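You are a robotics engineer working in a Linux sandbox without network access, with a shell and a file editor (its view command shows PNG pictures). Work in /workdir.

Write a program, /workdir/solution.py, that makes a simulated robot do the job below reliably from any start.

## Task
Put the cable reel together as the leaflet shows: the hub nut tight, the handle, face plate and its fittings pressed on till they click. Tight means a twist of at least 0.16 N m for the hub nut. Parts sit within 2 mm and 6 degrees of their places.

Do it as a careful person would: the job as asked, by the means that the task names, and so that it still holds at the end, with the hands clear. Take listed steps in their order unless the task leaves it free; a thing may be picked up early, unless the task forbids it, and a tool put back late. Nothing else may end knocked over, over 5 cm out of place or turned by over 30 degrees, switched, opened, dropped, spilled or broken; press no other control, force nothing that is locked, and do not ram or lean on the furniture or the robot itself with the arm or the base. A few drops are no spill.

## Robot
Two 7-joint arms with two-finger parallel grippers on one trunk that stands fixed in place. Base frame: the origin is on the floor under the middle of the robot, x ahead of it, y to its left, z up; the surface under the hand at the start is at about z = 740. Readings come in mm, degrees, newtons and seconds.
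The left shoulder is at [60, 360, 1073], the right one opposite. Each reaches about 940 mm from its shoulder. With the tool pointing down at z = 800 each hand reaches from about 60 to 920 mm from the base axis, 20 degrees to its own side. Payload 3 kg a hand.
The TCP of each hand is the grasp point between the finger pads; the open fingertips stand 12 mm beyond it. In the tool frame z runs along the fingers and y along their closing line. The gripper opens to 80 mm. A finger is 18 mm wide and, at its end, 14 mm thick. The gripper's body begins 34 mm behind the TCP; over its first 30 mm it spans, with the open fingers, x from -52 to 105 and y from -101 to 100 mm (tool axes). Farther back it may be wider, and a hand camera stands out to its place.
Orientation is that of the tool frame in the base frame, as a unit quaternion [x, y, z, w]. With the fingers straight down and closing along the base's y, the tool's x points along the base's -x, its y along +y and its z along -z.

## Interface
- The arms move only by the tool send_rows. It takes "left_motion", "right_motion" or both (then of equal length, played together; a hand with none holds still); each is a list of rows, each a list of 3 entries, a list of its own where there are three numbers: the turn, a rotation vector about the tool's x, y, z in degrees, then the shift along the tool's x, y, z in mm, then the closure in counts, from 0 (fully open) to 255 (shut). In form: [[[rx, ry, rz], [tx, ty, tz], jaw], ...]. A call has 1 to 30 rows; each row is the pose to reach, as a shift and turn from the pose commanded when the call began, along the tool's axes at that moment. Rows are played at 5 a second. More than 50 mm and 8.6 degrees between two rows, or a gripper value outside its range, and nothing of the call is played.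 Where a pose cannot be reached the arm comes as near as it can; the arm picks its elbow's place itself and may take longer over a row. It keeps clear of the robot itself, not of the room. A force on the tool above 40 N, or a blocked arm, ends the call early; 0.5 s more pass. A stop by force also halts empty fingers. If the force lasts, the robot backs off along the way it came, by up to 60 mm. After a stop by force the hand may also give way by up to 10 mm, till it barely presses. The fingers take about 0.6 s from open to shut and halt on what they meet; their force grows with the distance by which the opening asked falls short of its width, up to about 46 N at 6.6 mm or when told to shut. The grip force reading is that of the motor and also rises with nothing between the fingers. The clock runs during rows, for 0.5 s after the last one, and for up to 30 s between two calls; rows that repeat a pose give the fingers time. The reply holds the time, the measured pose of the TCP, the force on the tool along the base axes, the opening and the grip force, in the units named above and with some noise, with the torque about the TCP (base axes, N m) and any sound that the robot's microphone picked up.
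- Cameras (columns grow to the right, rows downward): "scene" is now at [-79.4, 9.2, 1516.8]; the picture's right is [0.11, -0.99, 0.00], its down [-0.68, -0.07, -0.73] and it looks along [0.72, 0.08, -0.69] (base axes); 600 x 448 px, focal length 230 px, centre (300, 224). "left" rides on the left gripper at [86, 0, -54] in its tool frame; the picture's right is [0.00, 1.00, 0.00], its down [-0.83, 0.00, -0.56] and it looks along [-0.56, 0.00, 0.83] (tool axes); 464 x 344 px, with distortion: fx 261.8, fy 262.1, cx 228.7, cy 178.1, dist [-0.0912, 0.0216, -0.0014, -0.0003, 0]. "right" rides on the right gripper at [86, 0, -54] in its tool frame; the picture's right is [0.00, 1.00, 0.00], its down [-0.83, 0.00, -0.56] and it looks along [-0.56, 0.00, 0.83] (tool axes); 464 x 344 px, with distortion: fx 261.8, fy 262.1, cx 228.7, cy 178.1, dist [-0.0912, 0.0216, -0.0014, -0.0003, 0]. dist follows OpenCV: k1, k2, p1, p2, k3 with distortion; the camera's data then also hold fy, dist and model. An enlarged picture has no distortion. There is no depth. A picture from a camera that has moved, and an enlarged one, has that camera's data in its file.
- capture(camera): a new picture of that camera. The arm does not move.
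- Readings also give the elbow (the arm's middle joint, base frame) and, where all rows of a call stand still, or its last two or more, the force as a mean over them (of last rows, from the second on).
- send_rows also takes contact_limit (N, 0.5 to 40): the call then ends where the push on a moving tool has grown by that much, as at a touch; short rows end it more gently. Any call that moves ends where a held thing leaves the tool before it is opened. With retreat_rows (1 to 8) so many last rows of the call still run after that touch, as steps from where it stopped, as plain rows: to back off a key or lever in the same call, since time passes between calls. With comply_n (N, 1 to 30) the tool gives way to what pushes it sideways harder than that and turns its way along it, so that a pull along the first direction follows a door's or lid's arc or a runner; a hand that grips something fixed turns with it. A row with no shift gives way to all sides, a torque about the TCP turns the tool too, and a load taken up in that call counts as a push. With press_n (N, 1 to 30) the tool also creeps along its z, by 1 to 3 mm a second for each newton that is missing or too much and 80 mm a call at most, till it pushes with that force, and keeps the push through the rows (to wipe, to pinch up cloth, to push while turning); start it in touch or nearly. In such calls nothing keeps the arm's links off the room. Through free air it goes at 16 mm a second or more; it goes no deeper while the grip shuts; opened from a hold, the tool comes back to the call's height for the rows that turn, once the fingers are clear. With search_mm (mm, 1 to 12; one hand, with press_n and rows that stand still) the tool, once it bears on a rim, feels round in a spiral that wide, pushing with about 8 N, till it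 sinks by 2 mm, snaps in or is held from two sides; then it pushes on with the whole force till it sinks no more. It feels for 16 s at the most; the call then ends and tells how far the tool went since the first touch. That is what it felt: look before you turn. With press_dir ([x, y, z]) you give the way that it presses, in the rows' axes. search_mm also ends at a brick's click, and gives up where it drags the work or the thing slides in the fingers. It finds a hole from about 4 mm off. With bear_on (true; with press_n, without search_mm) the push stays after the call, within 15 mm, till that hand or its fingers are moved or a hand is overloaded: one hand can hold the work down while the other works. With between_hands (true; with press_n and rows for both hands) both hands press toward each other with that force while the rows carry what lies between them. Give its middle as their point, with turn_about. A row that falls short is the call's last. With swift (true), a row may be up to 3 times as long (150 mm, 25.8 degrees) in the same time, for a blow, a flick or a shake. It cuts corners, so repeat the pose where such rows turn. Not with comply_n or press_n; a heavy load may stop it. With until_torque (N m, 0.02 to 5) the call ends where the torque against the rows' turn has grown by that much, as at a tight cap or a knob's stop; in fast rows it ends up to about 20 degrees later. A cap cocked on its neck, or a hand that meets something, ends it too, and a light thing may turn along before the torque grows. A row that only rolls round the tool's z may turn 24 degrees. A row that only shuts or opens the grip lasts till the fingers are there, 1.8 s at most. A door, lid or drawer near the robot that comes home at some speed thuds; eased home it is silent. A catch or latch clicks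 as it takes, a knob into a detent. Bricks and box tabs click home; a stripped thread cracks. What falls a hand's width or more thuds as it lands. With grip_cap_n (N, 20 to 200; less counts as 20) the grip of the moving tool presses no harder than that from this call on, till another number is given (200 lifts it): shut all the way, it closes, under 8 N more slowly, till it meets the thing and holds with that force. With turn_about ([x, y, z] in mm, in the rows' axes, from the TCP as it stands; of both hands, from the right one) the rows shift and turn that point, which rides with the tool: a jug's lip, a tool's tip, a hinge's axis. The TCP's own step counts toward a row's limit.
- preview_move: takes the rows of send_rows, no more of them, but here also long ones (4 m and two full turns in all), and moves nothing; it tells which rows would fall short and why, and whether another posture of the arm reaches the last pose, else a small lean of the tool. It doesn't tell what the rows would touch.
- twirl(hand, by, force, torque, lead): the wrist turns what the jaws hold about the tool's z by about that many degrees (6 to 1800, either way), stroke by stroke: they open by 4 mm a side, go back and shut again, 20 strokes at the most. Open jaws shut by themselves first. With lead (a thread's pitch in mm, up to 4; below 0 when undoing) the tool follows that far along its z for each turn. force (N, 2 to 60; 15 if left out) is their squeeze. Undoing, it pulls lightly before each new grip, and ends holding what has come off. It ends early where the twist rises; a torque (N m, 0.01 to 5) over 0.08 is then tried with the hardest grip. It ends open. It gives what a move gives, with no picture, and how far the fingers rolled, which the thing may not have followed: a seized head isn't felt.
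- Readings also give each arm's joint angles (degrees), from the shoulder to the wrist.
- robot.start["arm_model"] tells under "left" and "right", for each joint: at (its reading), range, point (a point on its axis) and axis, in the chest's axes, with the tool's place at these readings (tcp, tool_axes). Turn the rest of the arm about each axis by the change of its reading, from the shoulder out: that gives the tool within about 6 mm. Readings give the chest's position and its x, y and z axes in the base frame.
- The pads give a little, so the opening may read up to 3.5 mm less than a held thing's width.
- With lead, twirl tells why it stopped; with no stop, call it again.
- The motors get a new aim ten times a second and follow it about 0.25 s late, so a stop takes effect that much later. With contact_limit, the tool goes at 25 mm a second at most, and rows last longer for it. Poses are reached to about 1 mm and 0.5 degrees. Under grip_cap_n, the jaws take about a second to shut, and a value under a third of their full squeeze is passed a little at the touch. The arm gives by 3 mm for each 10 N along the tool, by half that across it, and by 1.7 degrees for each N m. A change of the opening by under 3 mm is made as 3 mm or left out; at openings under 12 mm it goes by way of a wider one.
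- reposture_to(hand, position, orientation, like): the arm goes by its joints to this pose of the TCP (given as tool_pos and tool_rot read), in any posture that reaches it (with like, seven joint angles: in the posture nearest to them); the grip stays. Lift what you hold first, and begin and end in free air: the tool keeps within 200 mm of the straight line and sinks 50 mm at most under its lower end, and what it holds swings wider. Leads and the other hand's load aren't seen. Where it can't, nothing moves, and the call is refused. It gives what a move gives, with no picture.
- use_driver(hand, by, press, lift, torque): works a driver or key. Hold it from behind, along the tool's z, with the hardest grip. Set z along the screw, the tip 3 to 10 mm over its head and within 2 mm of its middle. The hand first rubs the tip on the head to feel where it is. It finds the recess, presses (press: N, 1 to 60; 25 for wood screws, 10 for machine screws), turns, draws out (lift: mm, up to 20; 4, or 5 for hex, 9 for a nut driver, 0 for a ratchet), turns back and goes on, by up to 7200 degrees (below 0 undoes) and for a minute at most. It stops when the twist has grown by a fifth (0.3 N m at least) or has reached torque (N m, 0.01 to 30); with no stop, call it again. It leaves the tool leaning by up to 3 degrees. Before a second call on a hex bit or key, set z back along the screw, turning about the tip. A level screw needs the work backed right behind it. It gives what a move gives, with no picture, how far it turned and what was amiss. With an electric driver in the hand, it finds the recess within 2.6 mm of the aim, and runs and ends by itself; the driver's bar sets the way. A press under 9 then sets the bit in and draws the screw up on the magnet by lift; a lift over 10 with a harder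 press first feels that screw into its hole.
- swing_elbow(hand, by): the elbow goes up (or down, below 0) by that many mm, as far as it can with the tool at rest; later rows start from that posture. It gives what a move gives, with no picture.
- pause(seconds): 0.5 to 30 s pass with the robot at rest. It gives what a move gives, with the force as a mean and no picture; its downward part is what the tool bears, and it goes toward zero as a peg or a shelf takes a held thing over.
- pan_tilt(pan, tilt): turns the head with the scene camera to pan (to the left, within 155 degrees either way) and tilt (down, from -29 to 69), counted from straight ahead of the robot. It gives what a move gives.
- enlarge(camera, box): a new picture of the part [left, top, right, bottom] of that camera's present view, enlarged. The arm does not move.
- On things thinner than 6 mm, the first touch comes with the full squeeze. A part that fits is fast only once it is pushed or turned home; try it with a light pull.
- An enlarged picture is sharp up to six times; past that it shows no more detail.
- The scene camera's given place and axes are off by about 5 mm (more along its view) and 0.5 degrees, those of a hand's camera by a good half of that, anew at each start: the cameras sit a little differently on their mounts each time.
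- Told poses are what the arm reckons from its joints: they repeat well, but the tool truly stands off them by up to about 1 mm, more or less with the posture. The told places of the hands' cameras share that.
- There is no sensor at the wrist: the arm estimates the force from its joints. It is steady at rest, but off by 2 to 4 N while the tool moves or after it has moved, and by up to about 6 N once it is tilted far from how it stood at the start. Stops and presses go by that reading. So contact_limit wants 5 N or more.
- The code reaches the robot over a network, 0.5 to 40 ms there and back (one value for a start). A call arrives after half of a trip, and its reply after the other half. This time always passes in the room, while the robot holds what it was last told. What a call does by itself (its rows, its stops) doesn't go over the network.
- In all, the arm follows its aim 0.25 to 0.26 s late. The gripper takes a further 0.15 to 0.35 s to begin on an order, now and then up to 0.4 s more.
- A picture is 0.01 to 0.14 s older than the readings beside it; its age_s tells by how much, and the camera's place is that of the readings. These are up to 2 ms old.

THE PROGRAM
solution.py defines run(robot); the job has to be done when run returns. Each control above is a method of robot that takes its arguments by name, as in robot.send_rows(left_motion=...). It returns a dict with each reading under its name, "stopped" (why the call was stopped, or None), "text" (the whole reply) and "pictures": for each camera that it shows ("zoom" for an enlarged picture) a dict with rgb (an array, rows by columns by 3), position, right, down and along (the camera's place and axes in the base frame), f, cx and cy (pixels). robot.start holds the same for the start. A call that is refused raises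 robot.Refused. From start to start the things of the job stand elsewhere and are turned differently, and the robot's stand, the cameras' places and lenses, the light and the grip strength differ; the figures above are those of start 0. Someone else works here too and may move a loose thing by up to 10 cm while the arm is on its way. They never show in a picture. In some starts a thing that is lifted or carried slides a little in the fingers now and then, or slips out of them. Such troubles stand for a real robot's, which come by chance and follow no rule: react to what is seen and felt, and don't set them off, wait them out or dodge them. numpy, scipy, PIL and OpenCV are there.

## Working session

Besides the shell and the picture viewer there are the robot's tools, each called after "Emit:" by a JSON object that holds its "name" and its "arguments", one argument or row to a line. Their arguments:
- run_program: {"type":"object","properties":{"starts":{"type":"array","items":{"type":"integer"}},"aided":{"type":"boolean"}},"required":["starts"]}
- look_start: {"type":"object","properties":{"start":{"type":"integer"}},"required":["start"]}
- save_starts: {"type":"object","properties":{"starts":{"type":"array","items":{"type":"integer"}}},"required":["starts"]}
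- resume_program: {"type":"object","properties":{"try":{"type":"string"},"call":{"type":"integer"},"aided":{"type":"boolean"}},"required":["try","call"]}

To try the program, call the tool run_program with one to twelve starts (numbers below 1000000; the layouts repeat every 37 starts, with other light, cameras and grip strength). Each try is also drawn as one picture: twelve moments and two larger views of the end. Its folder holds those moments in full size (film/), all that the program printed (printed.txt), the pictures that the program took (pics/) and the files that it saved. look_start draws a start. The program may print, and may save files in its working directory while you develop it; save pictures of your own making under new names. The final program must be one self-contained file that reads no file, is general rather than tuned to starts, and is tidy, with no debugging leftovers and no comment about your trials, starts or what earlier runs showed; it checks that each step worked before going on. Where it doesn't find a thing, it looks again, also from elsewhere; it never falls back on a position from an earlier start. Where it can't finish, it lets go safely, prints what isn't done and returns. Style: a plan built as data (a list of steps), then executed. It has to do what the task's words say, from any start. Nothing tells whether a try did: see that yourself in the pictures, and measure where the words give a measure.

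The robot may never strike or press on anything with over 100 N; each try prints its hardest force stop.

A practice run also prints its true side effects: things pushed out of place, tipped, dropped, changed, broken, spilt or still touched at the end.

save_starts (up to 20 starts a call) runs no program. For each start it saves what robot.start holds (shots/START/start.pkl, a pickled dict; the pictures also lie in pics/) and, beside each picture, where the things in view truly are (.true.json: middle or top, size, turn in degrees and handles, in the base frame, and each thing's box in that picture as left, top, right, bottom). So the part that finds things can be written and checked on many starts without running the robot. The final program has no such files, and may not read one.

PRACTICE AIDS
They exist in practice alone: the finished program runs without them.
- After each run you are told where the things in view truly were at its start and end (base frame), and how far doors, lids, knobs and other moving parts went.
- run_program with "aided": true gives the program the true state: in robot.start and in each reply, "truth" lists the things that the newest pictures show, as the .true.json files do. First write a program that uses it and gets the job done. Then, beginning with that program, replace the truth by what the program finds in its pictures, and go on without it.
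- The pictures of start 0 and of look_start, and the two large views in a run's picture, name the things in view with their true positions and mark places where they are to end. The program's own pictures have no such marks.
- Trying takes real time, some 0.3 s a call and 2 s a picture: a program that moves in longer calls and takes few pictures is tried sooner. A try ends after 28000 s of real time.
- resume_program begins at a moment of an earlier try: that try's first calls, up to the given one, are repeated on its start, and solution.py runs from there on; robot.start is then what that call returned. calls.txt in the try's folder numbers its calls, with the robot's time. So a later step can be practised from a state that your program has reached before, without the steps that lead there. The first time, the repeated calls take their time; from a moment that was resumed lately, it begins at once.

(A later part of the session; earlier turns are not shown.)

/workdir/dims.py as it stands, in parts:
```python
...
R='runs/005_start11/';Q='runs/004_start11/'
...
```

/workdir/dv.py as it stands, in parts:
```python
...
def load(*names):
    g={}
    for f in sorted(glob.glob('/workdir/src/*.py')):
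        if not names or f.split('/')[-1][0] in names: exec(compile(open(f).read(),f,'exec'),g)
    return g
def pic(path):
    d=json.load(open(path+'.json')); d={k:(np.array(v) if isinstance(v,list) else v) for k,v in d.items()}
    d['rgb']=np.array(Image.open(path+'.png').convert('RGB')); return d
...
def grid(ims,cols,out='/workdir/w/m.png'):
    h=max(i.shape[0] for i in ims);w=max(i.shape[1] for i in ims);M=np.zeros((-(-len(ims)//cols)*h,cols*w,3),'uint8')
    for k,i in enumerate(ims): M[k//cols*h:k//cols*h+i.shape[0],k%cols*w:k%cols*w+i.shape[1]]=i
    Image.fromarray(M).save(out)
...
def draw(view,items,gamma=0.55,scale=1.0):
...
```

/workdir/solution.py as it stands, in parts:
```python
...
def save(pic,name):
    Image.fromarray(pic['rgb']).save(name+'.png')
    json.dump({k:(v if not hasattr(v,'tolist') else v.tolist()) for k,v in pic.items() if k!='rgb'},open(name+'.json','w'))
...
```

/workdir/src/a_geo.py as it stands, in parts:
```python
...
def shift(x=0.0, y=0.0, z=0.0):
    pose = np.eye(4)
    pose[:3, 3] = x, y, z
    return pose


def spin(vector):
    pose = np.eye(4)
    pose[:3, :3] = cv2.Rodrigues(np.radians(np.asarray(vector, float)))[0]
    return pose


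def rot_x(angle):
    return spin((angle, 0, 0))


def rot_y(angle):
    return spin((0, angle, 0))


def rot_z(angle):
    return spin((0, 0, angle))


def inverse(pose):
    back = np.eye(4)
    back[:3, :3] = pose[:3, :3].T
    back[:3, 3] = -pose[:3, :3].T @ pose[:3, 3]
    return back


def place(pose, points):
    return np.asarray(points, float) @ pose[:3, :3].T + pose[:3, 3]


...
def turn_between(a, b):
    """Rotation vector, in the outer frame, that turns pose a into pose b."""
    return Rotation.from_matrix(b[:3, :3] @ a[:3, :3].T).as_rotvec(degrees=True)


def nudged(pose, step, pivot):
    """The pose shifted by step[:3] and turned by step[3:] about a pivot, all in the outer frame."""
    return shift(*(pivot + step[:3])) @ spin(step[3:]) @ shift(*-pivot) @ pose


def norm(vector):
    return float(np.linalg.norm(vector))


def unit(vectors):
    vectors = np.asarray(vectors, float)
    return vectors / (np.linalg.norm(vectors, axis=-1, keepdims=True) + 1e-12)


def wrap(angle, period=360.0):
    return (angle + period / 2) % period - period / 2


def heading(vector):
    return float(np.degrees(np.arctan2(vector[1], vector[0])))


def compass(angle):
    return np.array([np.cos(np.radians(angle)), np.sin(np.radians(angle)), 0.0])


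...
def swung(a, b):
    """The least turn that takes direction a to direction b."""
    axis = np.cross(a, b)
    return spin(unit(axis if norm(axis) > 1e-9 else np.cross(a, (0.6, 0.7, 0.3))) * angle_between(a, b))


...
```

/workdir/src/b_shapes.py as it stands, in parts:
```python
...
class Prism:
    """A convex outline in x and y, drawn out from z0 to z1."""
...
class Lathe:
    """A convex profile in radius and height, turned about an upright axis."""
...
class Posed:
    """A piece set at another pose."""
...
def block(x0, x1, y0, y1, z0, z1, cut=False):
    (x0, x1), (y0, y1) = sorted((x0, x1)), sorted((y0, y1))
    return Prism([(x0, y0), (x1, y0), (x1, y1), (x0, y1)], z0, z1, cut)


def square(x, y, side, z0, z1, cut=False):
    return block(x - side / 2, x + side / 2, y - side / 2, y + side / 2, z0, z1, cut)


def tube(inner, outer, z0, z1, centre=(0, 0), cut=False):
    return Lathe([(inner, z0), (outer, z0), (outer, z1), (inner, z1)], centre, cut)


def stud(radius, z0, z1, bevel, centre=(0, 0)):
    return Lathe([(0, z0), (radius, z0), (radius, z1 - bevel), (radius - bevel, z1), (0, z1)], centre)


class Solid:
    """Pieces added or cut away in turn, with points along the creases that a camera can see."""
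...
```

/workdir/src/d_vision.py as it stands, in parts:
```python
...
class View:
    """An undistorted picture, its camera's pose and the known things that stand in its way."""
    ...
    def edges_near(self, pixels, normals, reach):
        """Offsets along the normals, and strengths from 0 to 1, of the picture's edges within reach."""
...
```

View /workdir/w/m.png

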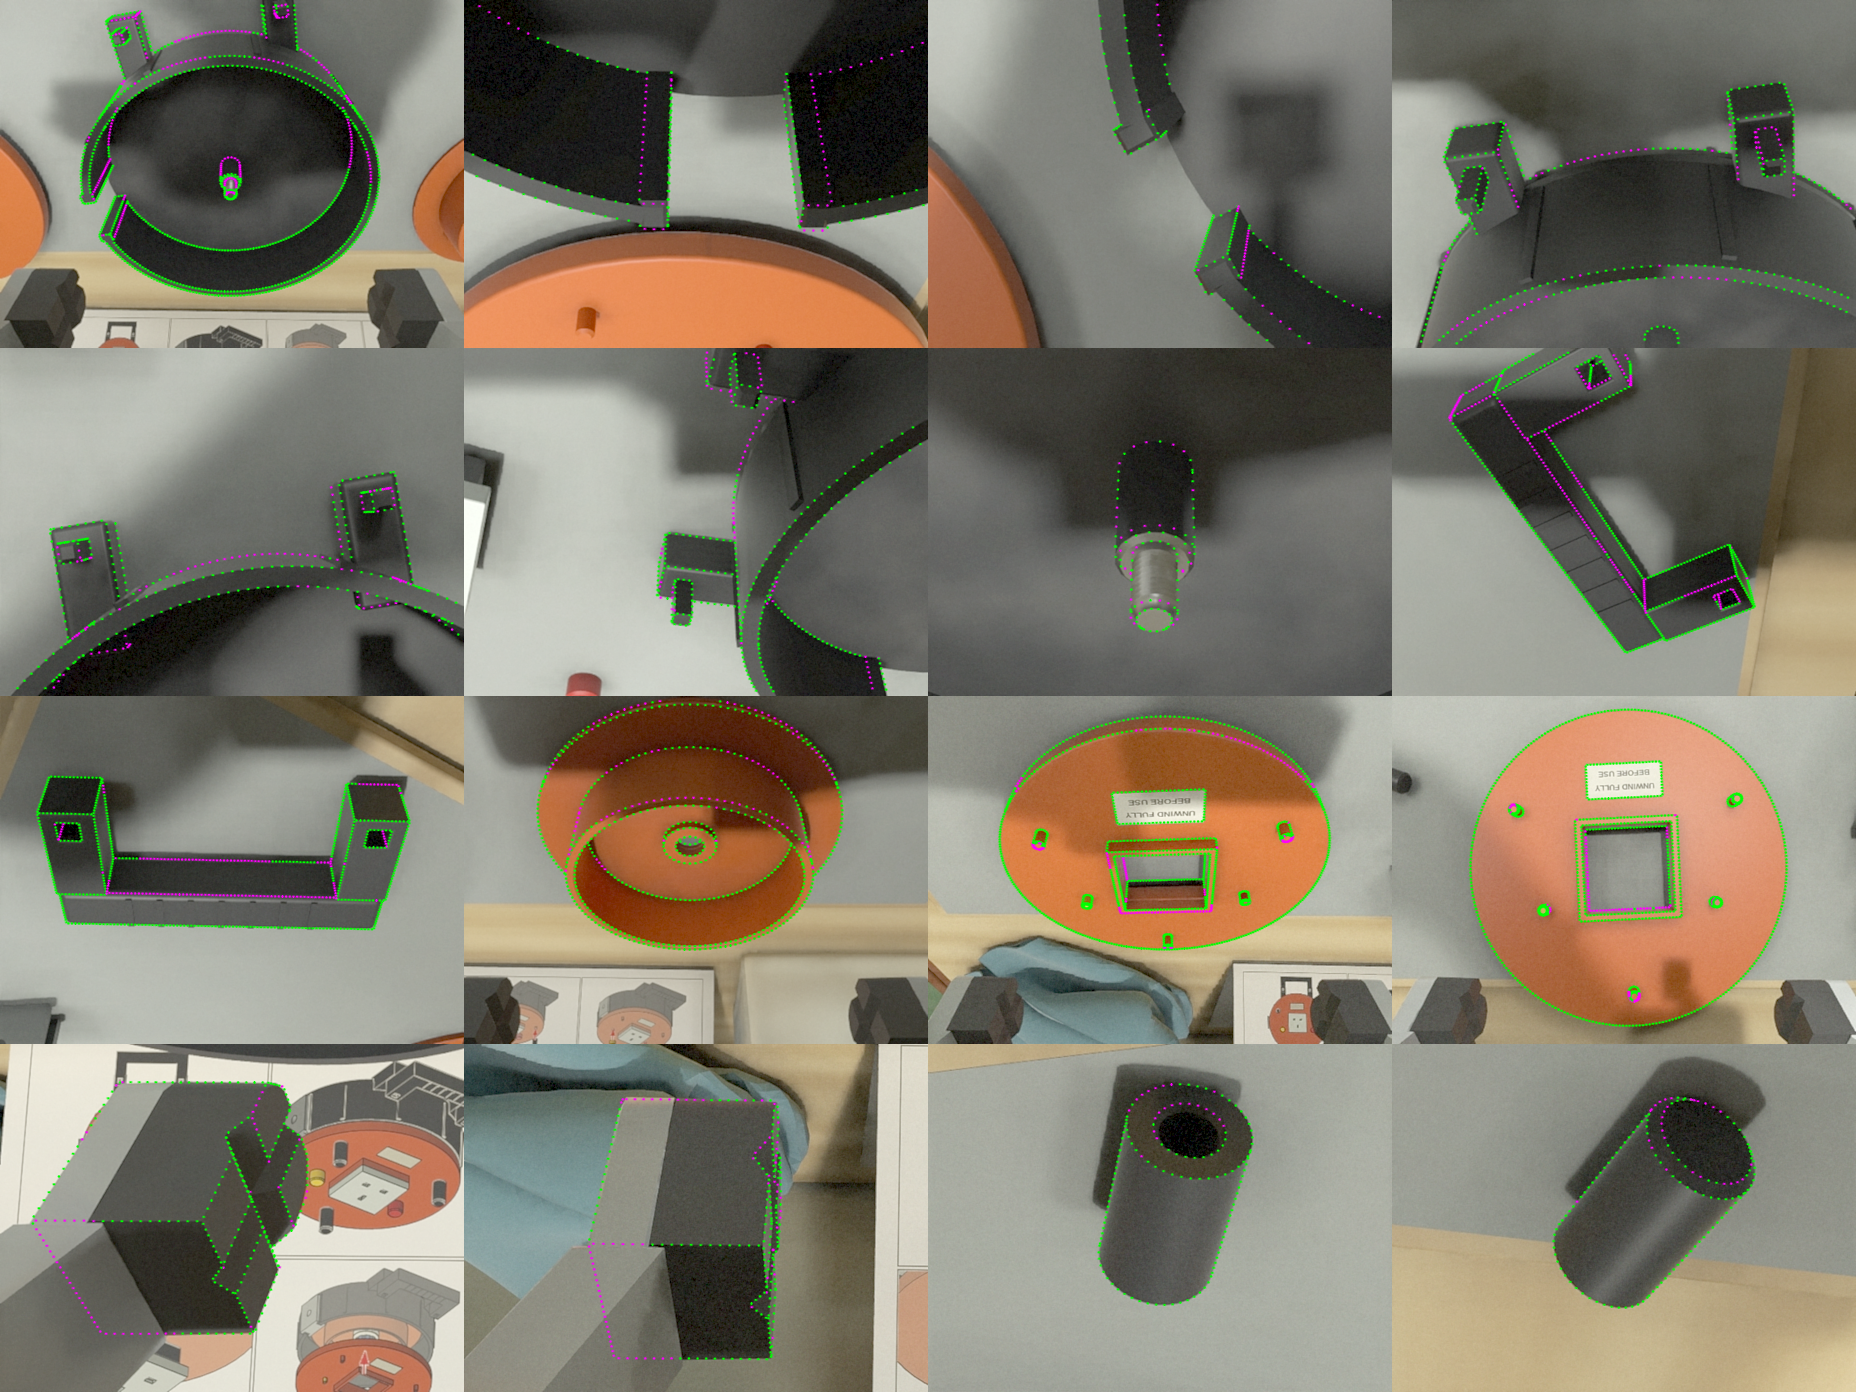

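```bash
cd /workdir
cat > src/c_parts.py <<'EOF'


# ---------------------------------------------------------------- the shapes of the parts and of the hand

SIDES = (-1, 1)
PEG_PINS = [73.5 * compass(angle)[:2] for angle in (90, 210, 330)]
CAP_PIN, LENS_PIN = (-50.3, 22.1), (50.3, 22.1)


def ring(inner, outer, height, inner_bevel, outer_bevel):
    a, b = inner_bevel, outer_bevel
    return Lathe([(inner + a, 0), (outer - b, 0), (outer, b), (outer, height - b),
                  (outer - b, height), (inner + a, height), (inner, height - a), (inner, a)])


def blind_hole(depth):
    return [tube(0, 3.4, 0.6, depth, cut=True), Lathe([(0, 0), (4, 0), (3.4, 0.6), (0, 0.6)], cut=True)]


SHELL = Solid([tube(89, 94, 8, 52), block(80, 96, -14, 14, 8, 52, cut=True), tube(0, 94, 0, 8),
               stud(7, 8, 31, 0.8), stud(4, 31, 45.2, 1)]
              + [block(86, 94, s * 14, s * 20, 8, 51.5) for s in SIDES]
              + [block(s * 36.2, s * 53.7, -112.8, -73, 0, 15.8) for s in SIDES]
              + [square(s * 45, -105, 6, 15.8, 30.8) for s in SIDES], 2.0)
HANDLE = Solid([block(-52.4, 52.4, -25, -9.3, 0, 16.2)]
               + [block(s * 37, s * 53, -9.3, 24.4, 0, 17) for s in SIDES]
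               + [square(s * 45, 17.4, 6.9, 0, 17, cut=True) for s in SIDES], 1.5)
GUIDE = Solid([block(-8.5, 8.5, -19, 19, 0, 42)]
              + [block(-4.45, 4.45, s * 13.55, s * 19, 0, 42, cut=True) for s in SIDES], 1.5)
WASHER = Solid([ring(7.4, 18, 8, 1, 0.5)], 1.5)
DRUM = Solid([tube(7.4, 77.7, 0, 4), tube(54, 58, 4, 36.2), tube(7.4, 13.8, 4, 8.2)], 2.5)
NUT = Solid([ring(4.2, 15.3, 14, 0.8, 0.5)], 1.2)
PLATE = Solid([tube(0, 94, 6, 16), tube(84, 88, 0, 6), square(0, 0, 58.5, 16, 24), square(0, 0, 51.6, 6, 24, cut=True),
               block(-22.3, 22.3, -62.4, -42, 16, 16.3)]
              + [stud(3, 16, 25.1, 0.5, pin) for pin in PEG_PINS]
              + [stud(2.9, 16, 23, 0.5, pin) for pin in (CAP_PIN, LENS_PIN)], 2.0)
SOCKET = Solid([square(0, 0, 58.9, 16, 23.3), square(0, 0, 50, 0, 16), block(-2.55, 2.55, 6.5, 15.7, 16, 23.3, cut=True)]
               + [block(s * 7.35, s * 15, -13.8, -8.6, 16, 23.3, cut=True) for s in SIDES], 1.5)
CAP = Solid([stud(8, 0, 11, 1.2), *blind_hole(8)], 0.8)
PEG = Solid([stud(7, 0, 24, 1.2), *blind_hole(12)], 0.8)

PAD_CENTRE, FINGERTIP = 3.3, 12.0       # along the tool's z
CAMERA_MOUNT = shift(86.3, 0, -54.3) @ rot_y(-34.2) @ rot_z(90)


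def finger_pads(gap):
    """The two grooved pads and their backs, in the tool's frame."""
    outline = [(-8.75, -5.4), (8.75, -5.4), (8.75, 9.6), (5.45, FINGERTIP), (-5.45, FINGERTIP), (-8.75, 9.6)]
    groove = [(-2.23, 0), (2.23, 0), (0, 1.57)]
    pieces = []
    for face in (rot_z(angle) @ shift(0, gap / 2, 0) for angle in (0, 180)):
        pieces += [Posed(Prism(outline, -9.5, 0), face @ rot_x(90)),
                   Posed(Prism(groove, -5.4, FINGERTIP, cut=True), face),
                   Posed(Prism(groove, -8.75, 8.75, cut=True), face @ shift(z=3.4) @ rot_y(90))]
    return pieces


def finger_bodies(gap, start=0.0):
    """Each finger's end, from a given depth behind its face, and its flared shank."""
    outline = [(-8.75, -5.4), (8.75, -5.4), (8.75, 9.6), (5.45, FINGERTIP), (-5.45, FINGERTIP), (-8.75, 9.6)]
    shank = [(8, -5.4), (19, -28), (19, -36), (27, -36), (27, -26), (16.5, -5.4)]
    pieces = []
    for face in (rot_z(angle) @ shift(0, gap / 2, 0) for angle in (0, 180)):
        pieces += [Posed(Prism(outline, -14.4, -start), face @ rot_x(90)),
                   Posed(Prism(shank[:1] + shank[2:], -9.5, 9.5), face @ rot_z(90) @ rot_x(90))]
    return pieces
EOF
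cat > src/e_arm.py <<'EOF'


# ---------------------------------------------------------------- the arms

POINTING_DOWN = rot_y(180)
UPPER_ARM, FOREARM, FOREARM_BEND, WRIST_OFFSET, WRIST_TO_TOOL = 326.6, 392.8, 12.1, 88.0, 207.0
ROLL_RANGE = (-192.0, 102.0)    # of the last joint, clear of its ends


def tool_pose(position, yaw=0.0, lean=0.0):
    """Fingers down; at yaw 0 the camera is on the robot's side, and a lean above 0 raises it."""
    return shift(*position) @ rot_z(yaw) @ POINTING_DOWN @ rot_y(lean)


def split_turn(pose):
    """A tool's orientation as its swing away from pointing down and its yaw."""
    swing = swung(-UP, pose[:3, 2])
    return turn_between(np.eye(4), swing), heading(-(swing.T @ pose)[:3, 0])


class Hand:
    """One arm with its gripper and camera."""

    def __init__(self, link, side):
        self.link, self.side, self.sign = link, side, 1 if side == "left" else -1
        model = link.robot.start["arm_model"][side]
        self.shoulder = np.array(link.robot.start["chest position"], float) + model["point"][0]
        self.mount, self.aim, self.jaw, self.load = CAMERA_MOUNT, self.pose, 0, None

    def reading(self, name):
        return np.array(self.link.readings[f"{self.side}_{name}"], float)

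    @property
    def pose(self):
        pose = shift(*self.reading("tool_pos"))
        pose[:3, :3] = Rotation.from_quat(self.reading("tool_rot")).as_matrix()
        return pose

    @property
    def gap(self):
        return float(self.reading("finger_gap"))

    @property
    def force(self):
        return self.reading("force")

    def posture(self, poses):
        """Stretch (mm), forearm twist, wrist bend and roll with the elbow up, for an array of tool poses."""
        fingers, flange = poses[:, :3, 2], poses[:, :3, 3] - WRIST_TO_TOOL * poses[:, :3, 2] - self.shoulder
        offset = unit(flange * (1, 1, 0))
        for _ in range(6):
            wrist = flange - WRIST_OFFSET * offset
            stretch, ahead = np.linalg.norm(wrist, axis=1), unit(wrist * (1, 1, 0))
            corner = (stretch ** 2 + FOREARM ** 2 - UPPER_ARM ** 2) / (2 * stretch * FOREARM)
            pitch = np.arcsin(wrist[:, 2] / stretch) - np.arccos(np.clip(corner, -1, 1)) - np.radians(FOREARM_BEND)
            forearm = ahead * np.cos(pitch)[:, None] + UP * np.sin(pitch)[:, None]
            hinge = unit(np.cross(forearm, fingers))
            offset = np.cross(fingers, hinge)
        twist = np.degrees(np.arccos(np.clip((hinge * np.cross(UP, ahead)).sum(1), -1, 1)))
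        bend = np.degrees(np.arccos(np.clip((forearm * fingers).sum(1), -1, 1)))
        roll = np.degrees(np.arctan2((offset * poses[:, :3, 1]).sum(1), -(offset * poses[:, :3, 0]).sum(1)))
        return stretch, twist, bend, wrap(-self.sign * roll + 45) - 45

    def strain(self, poses):
        """How awkward each tool pose is for this arm: 0 at ease, infinite out of reach."""
        stretch, twist, bend, roll = self.posture(poses)
        spare_roll = np.minimum(roll - ROLL_RANGE[0], ROLL_RANGE[1] - roll)
        cost = ((np.maximum(stretch - 660, 0) / 25) ** 2 + (np.maximum(30 - bend, 0) / 10) ** 2
                + (np.maximum(twist - 70, 0) / 25) ** 2 + (np.maximum(25 - spare_roll, 0) / 20) ** 2
                + 0.3 * (roll / 180) ** 2)
        fine = (stretch > 235) & (stretch < 708) & (bend > 12) & (bend < 150) & (twist < 115) & (spare_roll > 0)
        return np.where(fine, cost, np.inf)

    def line(self, start, end, speed):
        """Poses a row apart from start to end, turning the way that the wrist allows."""
        (swing_a, yaw_a), (swing_b, yaw_b) = split_turn(start), split_turn(end)
        roll_a, roll_b = self.sign * self.posture(np.array([start, end]))[3]
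        sweep = wrap(heading(end[:3, 3] - self.shoulder) - heading(start[:3, 3] - self.shoulder))
        turn = roll_b - roll_a + sweep + wrap(yaw_b - yaw_a - (roll_b - roll_a + sweep))
        count = int(max(norm(end[:3, 3] - start[:3, 3]) / (speed / 5), (abs(turn) + norm(swing_b - swing_a)) / 7.5)) + 1
        shares = np.arange(1, count + 1) / count
        if count > 1:
            shares = np.r_[0.35 / count, shares[:-1], 1 - 0.35 / count, 1]
        return [shift(*(start[:3, 3] + s * (end[:3, 3] - start[:3, 3]))) @ spin(swing_a + s * (swing_b - swing_a))
                @ rot_z(yaw_a + s * turn) @ POINTING_DOWN for s in shares]

    def play(self, poses, **options):
        """Send the tool through the poses; returns why it stopped early, if it did."""
        for first in range(0, len(poses), 20):
            back = inverse(self.aim)
            steps = [back @ pose for pose in poses[first:first + 20]]
            rows = [[turn_between(np.eye(4), step).tolist(), step[:3, 3].tolist(), self.jaw] for step in steps]
            reply = self.link.call("send_rows", **{f"{self.side}_motion": rows}, **options)
            self.aim = self.aim @ steps[-1]
            if reply["stopped"] or "press_n" in options:
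                self.aim = self.pose
            if reply["stopped"]:
                return reply["stopped"]
        return None

    def trust_reading(self, share):
        """Rows count from the commanded pose, which is never told: keep its estimate near the measured one."""
        error = np.r_[self.pose[:3, 3] - self.aim[:3, 3], turn_between(self.aim, self.pose)]
        far = norm(error[:3]) > 1.5 or norm(error[3:]) > 0.8
        self.aim = nudged(self.aim, error * (1.0 if far else share), self.aim[:3, 3])

    def move(self, *poses, speed=220.0, **options):
        """Go through free air, in straight lines."""
        path = [pose for a, b in zip((self.aim, *poses), poses) for pose in self.line(a, b, speed)]
        stopped = self.play(path + path[-1:], **options)
        self.trust_reading(0.4)
        return stopped

    def settle(self, pose, point=(0, 0, 0), tolerance=0.2, tries=6):
        """Bring a point of the tool to within the tolerance, sideways, of where the pose has it."""
        for _ in range(tries):
            error = place(pose, point) - place(self.pose, point)
            if norm(error[:2]) < tolerance and abs(error[2]) < 0.6 and norm(turn_between(self.pose, pose)) < 0.35:
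                return
            self.trust_reading(0.6)
            self.move(pose, speed=40)

    def open_to(self, gap):
        self.jaw = int(np.clip(round(255 * (1 - gap / 80)), 0, 255))
        return self.play([self.aim] * 3)

    def rest(self):
        self.link.call("pause", seconds=0.5)


class Link:
    """The line to the robot, with the newest readings and the sounds heard."""

    def __init__(self, robot):
        self.robot, self.readings, self.sounds = robot, robot.start, []

    def call(self, name, **arguments):
        reply = getattr(self.robot, name)(**arguments)
        if "t" in reply:
            self.readings = reply
        return reply

    def enlarge(self, camera, directions):
        """An enlarged picture that holds the given directions (in the camera's frame)."""
        lens = self.robot.start["pictures"][camera]
        size = np.array(lens["rgb"].shape[1::-1], float)
        flat = np.clip(directions[:, :2] / np.maximum(directions[:, 2:], 1.0), -1.4, 1.4)
        squared = (flat ** 2).sum(1, keepdims=True)
        k1, k2 = lens.get("dist", (0, 0))[:2]
        pixels = np.clip((lens["cx"], lens["cy"]) + lens["f"] * flat * (1 + k1 * squared + k2 * squared ** 2), 0, size)
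        extent = size * np.clip((np.ptp(pixels, axis=0) / size).max(), 1 / 6, 1)
        corner = np.clip((pixels.min(0) + pixels.max(0) - extent) / 2, 0, size - extent)
        box = np.minimum(np.r_[corner, corner + extent], np.tile(size, 2))
        return self.call("enlarge", camera=camera, box=box.tolist())["pictures"]["zoom"]
EOF
cat > build.py <<'EOF'
"""build.py [extra files...]: concatenate src (letters in env SRC) and extras into solution.py"""
import glob,sys,os
L=os.environ.get('SRC')
s=''.join(open(f).read() for f in sorted(glob.glob('/workdir/src/*.py')) if not L or os.path.basename(f)[0] in L)
for f in sys.argv[1:]: s+='\n\n'+open(f).read()
compile(s,'solution.py','exec'); open('/workdir/solution.py','w').write(s); print(len(s.splitlines()),'lines')
EOF
mkdir -p exp; cat > exp/common.py <<'EOF'
np.set_printoptions(suppress=True,linewidth=200,precision=2)
from PIL import Image
import pickle
def campose(d):
    P=np.eye(4); M=np.c_[d['right'],d['down'],d['along']]; U,_,Vt=np.linalg.svd(M); P[:3,:3]=U@Vt; P[:3,3]=d['position']; return P
def drawv(view,items,name,gamma=0.55):
    im=(255*(view.rgb/255.)**gamma).astype('uint8')
    for solid,pose in items:
        pts,px,n=view.outline(solid,pose)
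        if not len(px): continue
        o,s=view.edges_near(px,n,3); hit=(s*np.exp(-0.5*(o/1.2)**2)).max(1)
        for p,h in zip(px,hit): cv2.circle(im,(int(p[0]*16),int(p[1]*16)),10,(0,255,0) if h>0.4 else (255,0,255),-1,cv2.LINE_AA,4)
    Image.fromarray(im).save(name+'.png')
def shot(h,pts,pad=4,blockers=()):
    h.rest(); cam=h.pose@h.mount; loc=place(inverse(cam),pts); loc=np.vstack([loc+(pad,pad,0),loc-(pad,pad,0)])
    p=h.link.enlarge(h.side,loc); v=View(p,cam,[(Solid(finger_bodies(h.gap),20),h.pose),*blockers]); v.told=campose(p); return v
def calib(h):
    S=Solid(finger_pads(h.gap),0.7); P=h.pose; h.rest(); vs=[]
    back=Solid(finger_bodies(h.gap,9.9),20)
    for s in SIDES:
        pts=S.creases[S.creases[:,1]*s>0,:3]; loc=place(inverse(CAMERA_MOUNT),pts)
        p=h.link.enlarge(h.side,np.vstack([loc+(7,7,0),loc-(7,7,0)])); vs.append(View(p,CAMERA_MOUNT))
    fs=[fit(S,shift(*(CAMERA_MOUNT[:3,:3]@(x,y,0))),vs,[3,3,3,.3,.3,.3],2.5,anchor=np.eye(4)) for x in(-4,0,4) for y in (-4,0,4)]
    f=max(fs,key=lambda f:f.score); f=fit(S,f.pose,vs,[3,3,3,.3,.3,.3],.5,anchor=np.eye(4))
    h.mount=inverse(f.pose)@CAMERA_MOUNT; c=inverse(CAMERA_MOUNT)@h.mount
    print('calib',h.side,c[:3,3],turn_between(np.eye(4),c),f.score)
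EOF
cat > exp/e1.py <<'EOF'
def run(robot):
    link=Link(robot); L=Hand(link,'left'); R=Hand(link,'right')
    L.move(tool_pose((420,480,1050))); R.move(tool_pose((480,-200,1000),0,20)); calib(L); calib(R)
    R.move(tool_pose((430,-34,800),20)); P=shift(430,-34,749.5)@rot_z(-90); rng=np.random.default_rng(0); A=[];B=[]
    for k in range(14):
        T=tool_pose(np.array([430,-34,800])+rng.uniform(-3,3,3),20); R.move(T,speed=40); e0=R.pose[:3,3]-T[:3,3]
        v=shot(R,place(P,SOCKET.creases[:,:3])); f=fit(SOCKET,P,[v],[5,5,5,1,1,1],1.5); P=f.pose
        if k==0: M=inverse(v.told)@v.pose
        top=place(f.pose,(0,0,23)); A.append(top); B.append(place(v.told@M@inverse(v.pose),top))
        print(e0,R.pose[:3,3]-T[:3,3],turn_between(T,R.pose),A[-1],B[-1],round(f.score,2))
    print('std tool',np.std(A,0),'std cam',np.std(B,0))
    print('posture',R.posture(R.pose[None]),R.reading('joint angles'))
    for k in range(6):
        T=tool_pose(np.array([430,-34,800])+rng.uniform(-8,8,3),20); t=link.readings['t']; R.move(T,speed=40); R.settle(T); e=R.pose[:3,3]-T[:3,3]
        t=link.readings['t']-t; R.play([shift(z=-z)@R.aim for z in (1,2,3)]); print('settle',round(t,1),e,R.pose[:3,3]-T[:3,3])
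    R.move(tool_pose((450,-250,950))); R.open_to(20)
    for lean,yaw,p in ((0,0,(450,-240)),(-30,90,(440,-190)),(-45,90,(440,-190)),(45,-90,(440,-190)),(60,-90,(440,-190))):
        R.move(tool_pose((*p,900),yaw,lean)); z0={0:772,-30:790,-45:815,45:790,60:800}[lean]
        R.move(tool_pose((*p,z0),yaw,lean)); print('posture',np.ravel(R.posture(R.pose[None])),R.reading('joint angles'),R.force)
        s=R.play([tool_pose((*p,z0-k*1.5),yaw,lean) for k in range(1,30)],contact_limit=6)
        print(lean,s,R.pose[:3,3],R.force,R.reading('moment')); print(link.readings['text'][-300:] if lean==0 else '')
        R.move(tool_pose((*p,900),yaw,lean))
EOF
python3 build.py exp/common.py exp/e1.py
```

```text
642 lines
```

Emit:
{"name": "run_program", "arguments": {
  "starts": [11]
}}

```text
start 11: the program crashed; ended at 73 s after 87 calls; force stops 0; side effects: none; picture: runs/008_start11/film.png
truly, at the start (base frame, mm): reel shell middle [616.0, 31.0, 775.0], turned -81.0 degrees; lead guide middle [416.0, 223.0, 770.0], turned 126.0 degrees; nylon washer middle [407.0, 165.0, 753.0], turned 158.0 degrees; nylon washer middle [415.0, 100.0, 753.0], turned -90.0 degrees; winding drum middle [660.0, 262.0, 768.0], turned 66.0 degrees; carrying handle middle [445.0, 363.0, 758.0], turned 28.0 degrees; hub nut middle [364.0, -6.0, 753.0], turned 78.0 degrees; face plate middle [653.0, -207.0, 762.0], turned -87.0 degrees; socket module middle [430.0, -34.0, 761.0], turned -90.0 degrees; reset cap middle [516.0, -130.0, 754.0], turned 53.0 degrees; pilot lens middle [527.0, -251.0, 754.0], turned -156.0 degrees; winding peg middle [597.0, -356.0, 756.0], turned -9.0 degrees; grey work board middle [550.0, 20.0, 744.0], turned -90.0 degrees;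 lifeboat middle [525.0, -530.0, 746.0], turned -90.0 degrees; reel leaflet middle [916.0, 68.0, 873.0], turned -92.0 degrees; cabin block middle [625.0, -535.0, 747.0], turned -90.0 degrees
truly, at the end (base frame, mm): reel shell middle [616.0, 31.0, 775.0], turned -81.0 degrees; lead guide middle [416.0, 223.0, 770.0], turned 126.0 degrees; nylon washer middle [407.0, 165.0, 753.0], turned 158.0 degrees; nylon washer middle [415.0, 100.0, 753.0], turned -90.0 degrees; winding drum middle [660.0, 262.0, 768.0], turned 66.0 degrees; carrying handle middle [445.0, 363.0, 758.0], turned 28.0 degrees; hub nut middle [364.0, -6.0, 753.0], turned 78.0 degrees; face plate middle [653.0, -207.0, 762.0], turned -87.0 degrees; socket module middle [437.0, -128.0, 761.0], turned -91.0 degrees; reset cap middle [516.0, -130.0, 754.0], turned 53.0 degrees; grey work board middle [550.0, 20.0, 744.0], turned -90.0 degrees
.58  0.25] [-0.05 -0.58  0.25] [ 0.11  0.02 -0.08] [434.19 -35.85 765.96] [434.   -35.62 765.82] 0.04
[0.3  0.36 0.33] [0.3  0.36 0.33] [ 0.11  0.02 -0.08] [436.27 -36.29 764.97] [436.11 -36.34 764.97] 0.03
[-0.05  0.08  0.42] [ 0.05 -0.02  0.52] [ 0.11  0.02 -0.08] [435.64 -36.63 764.23] [435.66 -36.41 764.31] 0.03
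[ 0.01  0.2  -0.38] [ 0.01  0.1  -0.48] [ 0.11  0.02 -0.08] [432.76 -37.89 765.49] [432.68 -37.72 765.68] 0.05
[ 0.01 -0.01 -0.2 ] [-0.09 -0.01 -0.3 ] [ 0.11  0.02 -0.08] [434.25 -38.65 766.43] [433.96 -38.46 766.73] 0.05
[-0.43 -0.23 -0.01] [-0.43 -0.13 -0.01] [ 0.11  0.02 -0.08] [435.72 -39.05 765.63] [435.83 -38.98 765.91] 0.04
[0.47 0.25 0.44] [0.37 0.15 0.44] [ 0.11  0.02 -0.08] [435.63 -39.07 764.76] [435.52 -39.15 764.72] 0.05
[-0.52  0.46 -0.1 ] [-0.42  0.46 -0.1 ] [-0.23 -0.04  0.15] [435.92 -37.97 762.79] [435.9  -38.27 762.96] 0.06
[ 0.35 -0.53  0.07] [ 0.35 -0.43  0.17] [-0.23 -0.04  0.15] [432.02 -38.66 765.12] [432.03 -38.24 765.43] 0.05
std tool [1.93 1.93 2.14] std cam [1.94 1.91 2.12]
posture (array([410.85]), array([0.55]), array([20.8]), array([21.76])) [ 28.1  22.1  11.6 137.5 -12.4  21.4  30.3]
settle 6.4 [-0.21 -0.01 -0.17] [-0.01 -0.21 -2.67]
settle 2.4 [-0.04 -0.13  0.43] [ 0.46  0.07 -3.07]
settle 7.2 [-0.34  0.18 -0.29] [-0.64 -0.22 -2.79]
settle 7.0 [ 0.07  0.88 -0.44] [-0.03  0.48 -2.54]
settle 7.0 [-0.18  0.7   0.49] [-0.18  0.4  -2.61]
Traceback (most recent call last):
  File "solution.py", line 634, in run
    T=tool_pose(np.array([430,-34,800])+rng.uniform(-8,8,3),20); t=link.readings['t']; R.move(T,speed=40); R.settle(T); e=R.pose[:3,3]-T[:3,3]
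                                                                                       ~~~~~~^^^^^^^^^^^^
  File "solution.py", line 546, in move
    stopped = self.play(path + path[-1:], **options)
  File "solution.py", line 529, in play
    reply = self.link.call("send_rows", **{f"{self.side}_motion": rows}, **options)
  File "solution.py", line 574, in call
    reply = getattr(self.robot, name)(**arguments)
Refused: row 1 steps farther than a row can; nothing moved
```

```bash
cd /workdir; head -c 2600 runs/008_start11/printed.txt
```

```text
calib left [1.77 3.64 0.28] [ 0.2   0.06 -0.09] 0.5925412849187787
calib right [-1.79  1.67 -0.69] [ 0.01 -0.36 -0.29] 0.4815780358217885
[0.48 0.28 0.05] [0.48 0.28 0.05] [-0.21 -0.15  0.17] [430.85 -33.32 771.21] [430.85 -33.32 771.21] 0.02
[ 0.    0.12 -0.28] [ 0.1   0.12 -0.28] [-0.21 -0.15  0.17] [431.57 -34.01 769.16] [431.29 -34.22 769.37] 0.02
[ 0.36 -0.48  0.24] [ 0.26 -0.18  0.24] [0.39 0.42 0.17] [430.68 -34.59 768.86] [430.75 -34.17 768.83] 0.04
[ 0.09  0.3  -0.42] [-0.01  0.4  -0.22] [ 0.11  0.02 -0.08] [432.71 -34.69 766.85] [432.71 -34.62 767.02] 0.06
[-0.24  0.3  -0.08] [-0.14  0.3  -0.08] [ 0.11  0.02 -0.08] [432.16 -35.2  767.59] [431.98 -35.38 767.65] 0.04
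[ 0.05 -0.58  0.25] [-0.05 -0.58  0.25] [ 0.11  0.02 -0.08] [434.19 -35.85 765.96] [434.   -35.62 765.82] 0.04
[0.3  0.36 0.33] [0.3  0.36 0.33] [ 0.11  0.02 -0.08] [436.27 -36.29 764.97] [436.11 -36.34 764.97] 0.03
[-0.05  0.08  0.42] [ 0.05 -0.02  0.52] [ 0.11  0.02 -0.08] [435.64 -36.63 764.23] [435.66 -36.41 764.31] 0.03
[ 0.01  0.2  -0.38] [ 0.01  0.1  -0.48] [ 0.11  0.02 -0.08] [432.76 -37.89 765.49] [432.68 -37.72 765.68] 0.05
[ 0.01 -0.01 -0.2 ] [-0.09 -0.01 -0.3 ] [ 0.11  0.02 -0.08] [434.25 -38.65 766.43] [433.96 -38.46 766.73] 0.05
[-0.43 -0.23 -0.01] [-0.43 -0.13 -0.01] [ 0.11  0.02 -0.08] [435.72 -39.05 765.63] [435.83 -38.98 765.91] 0.04
[0.47 0.25 0.44] [0.37 0.15 0.44] [ 0.11  0.02 -0.08] [435.63 -39.07 764.76] [435.52 -39.15 764.72] 0.05
[-0.52  0.46 -0.1 ] [-0.42  0.46 -0.1 ] [-0.23 -0.04  0.15] [435.92 -37.97 762.79] [435.9  -38.27 762.96] 0.06
[ 0.35 -0.53  0.07] [ 0.35 -0.43  0.17] [-0.23 -0.04  0.15] [432.02 -38.66 765.12] [432.03 -38.24 765.43] 0.05
std tool [1.93 1.93 2.14] std cam [1.94 1.91 2.12]
posture (array([410.85]), array([0.55]), array([20.8]), array([21.76])) [ 28.1  22.1  11.6 137.5 -12.4  21.4  30.3]
settle 6.4 [-0.21 -0.01 -0.17] [-0.01 -0.21 -2.67]
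settle 2.4 [-0.04 -0.13  0.43] [ 0.46  0.07 -3.07]
settle 7.2 [-0.34  0.18 -0.29] [-0.64 -0.22 -2.79]
settle 7.0 [ 0.07  0.88 -0.44] [-0.03  0.48 -2.54]
settle 7.0 [-0.18  0.7   0.49] [-0.18  0.4  -2.61]
Traceback (most recent call last):
  File "solution.py", line 634, in run
    T=tool_pose(np.array([430,-34,800])+rng.uniform(-8,8,3),20); t=link.readings['t']; R.move(T,speed=40); R.settle(T); e=R.pose[:3,3]-T[:3,3]
                                                                         
```

```bash
cd /workdir && ls -la . src exp runs && wc -l src/*.py exp/*.py
```

```text
.:
total 100
drwxr-xr-x  9 agent agent  4096 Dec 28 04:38 .
drwxr-xr-x 22 root  root   4096 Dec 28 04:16 ..
-rw-r--r--  1 agent agent   414 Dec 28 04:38 build.py
-rw-r--r--  1 agent agent  8945 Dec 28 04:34 dims.py
-rw-r--r--  1 agent agent  2355 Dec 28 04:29 dv.py
drwxr-xr-x  2 agent agent  4096 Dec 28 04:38 exp
-rw-r--r--  1 agent agent  1769 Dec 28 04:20 explib.py
-rw-r--r--  1 agent agent   718 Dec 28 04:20 mont.py
drwxr-xr-x  2 agent agent  4096 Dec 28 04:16 pics
drwxr-xr-x  9 agent agent  4096 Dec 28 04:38 runs
drwxr-xr-x 22 agent agent  4096 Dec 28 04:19 shots
-rw-r--r--  1 agent agent 30118 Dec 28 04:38 solution.py
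drwxr-xr-x  2 agent agent  4096 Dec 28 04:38 src
drwxr-xr-x  3 agent agent  4096 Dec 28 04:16 start0
drwxr-xr-x  2 agent agent  4096 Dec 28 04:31 w

exp:
total 16
drwxr-xr-x 2 agent agent 4096 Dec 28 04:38 .
drwxr-xr-x 9 agent agent 4096 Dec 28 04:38 ..
-rw-r--r-- 1 agent agent 1655 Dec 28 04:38 common.py
-rw-r--r-- 1 agent agent 1837 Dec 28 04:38 e1.py

runs:
total 36
drwxr-xr-x 9 agent agent 4096 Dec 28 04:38 .
drwxr-xr-x 9 agent agent 4096 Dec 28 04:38 ..
drwxr-xr-x 4 agent agent 4096 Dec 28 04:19 002_start0
drwxr-xr-x 4 agent agent 4096 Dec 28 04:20 003_start11
drwxr-xr-x 4 agent agent 4096 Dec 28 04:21 004_start11
drwxr-xr-x 4 agent agent 4096 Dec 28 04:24 005_start11
drwxr-xr-x 4 agent agent 4096 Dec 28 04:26 006_start11
drwxr-xr-x 4 agent agent 4096 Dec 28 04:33 007_start11
drwxr-xr-x 4 agent agent 4096 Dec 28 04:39 008_start11

src:
total 40
drwxr-xr-x 2 agent agent 4096 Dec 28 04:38 .
drwxr-xr-x 9 agent agent 4096 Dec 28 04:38 ..
-rw-r--r-- 1 agent agent 2333 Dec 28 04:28 a_geo.py
-rw-r--r-- 1 agent agent 6824 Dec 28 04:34 b_shapes.py
-rw-r--r-- 1 agent agent 3559 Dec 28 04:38 c_parts.py
-rw-r--r-- 1 agent agent 6195 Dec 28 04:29 d_vision.py
-rw-r--r-- 1 agent agent 7711 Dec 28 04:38 e_arm.py
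  101 src/a_geo.py
  150 src/b_shapes.py
   66 src/c_parts.py
  119 src/d_vision.py
  154 src/e_arm.py
   26 exp/common.py
   22 exp/e1.py
  638 total
```

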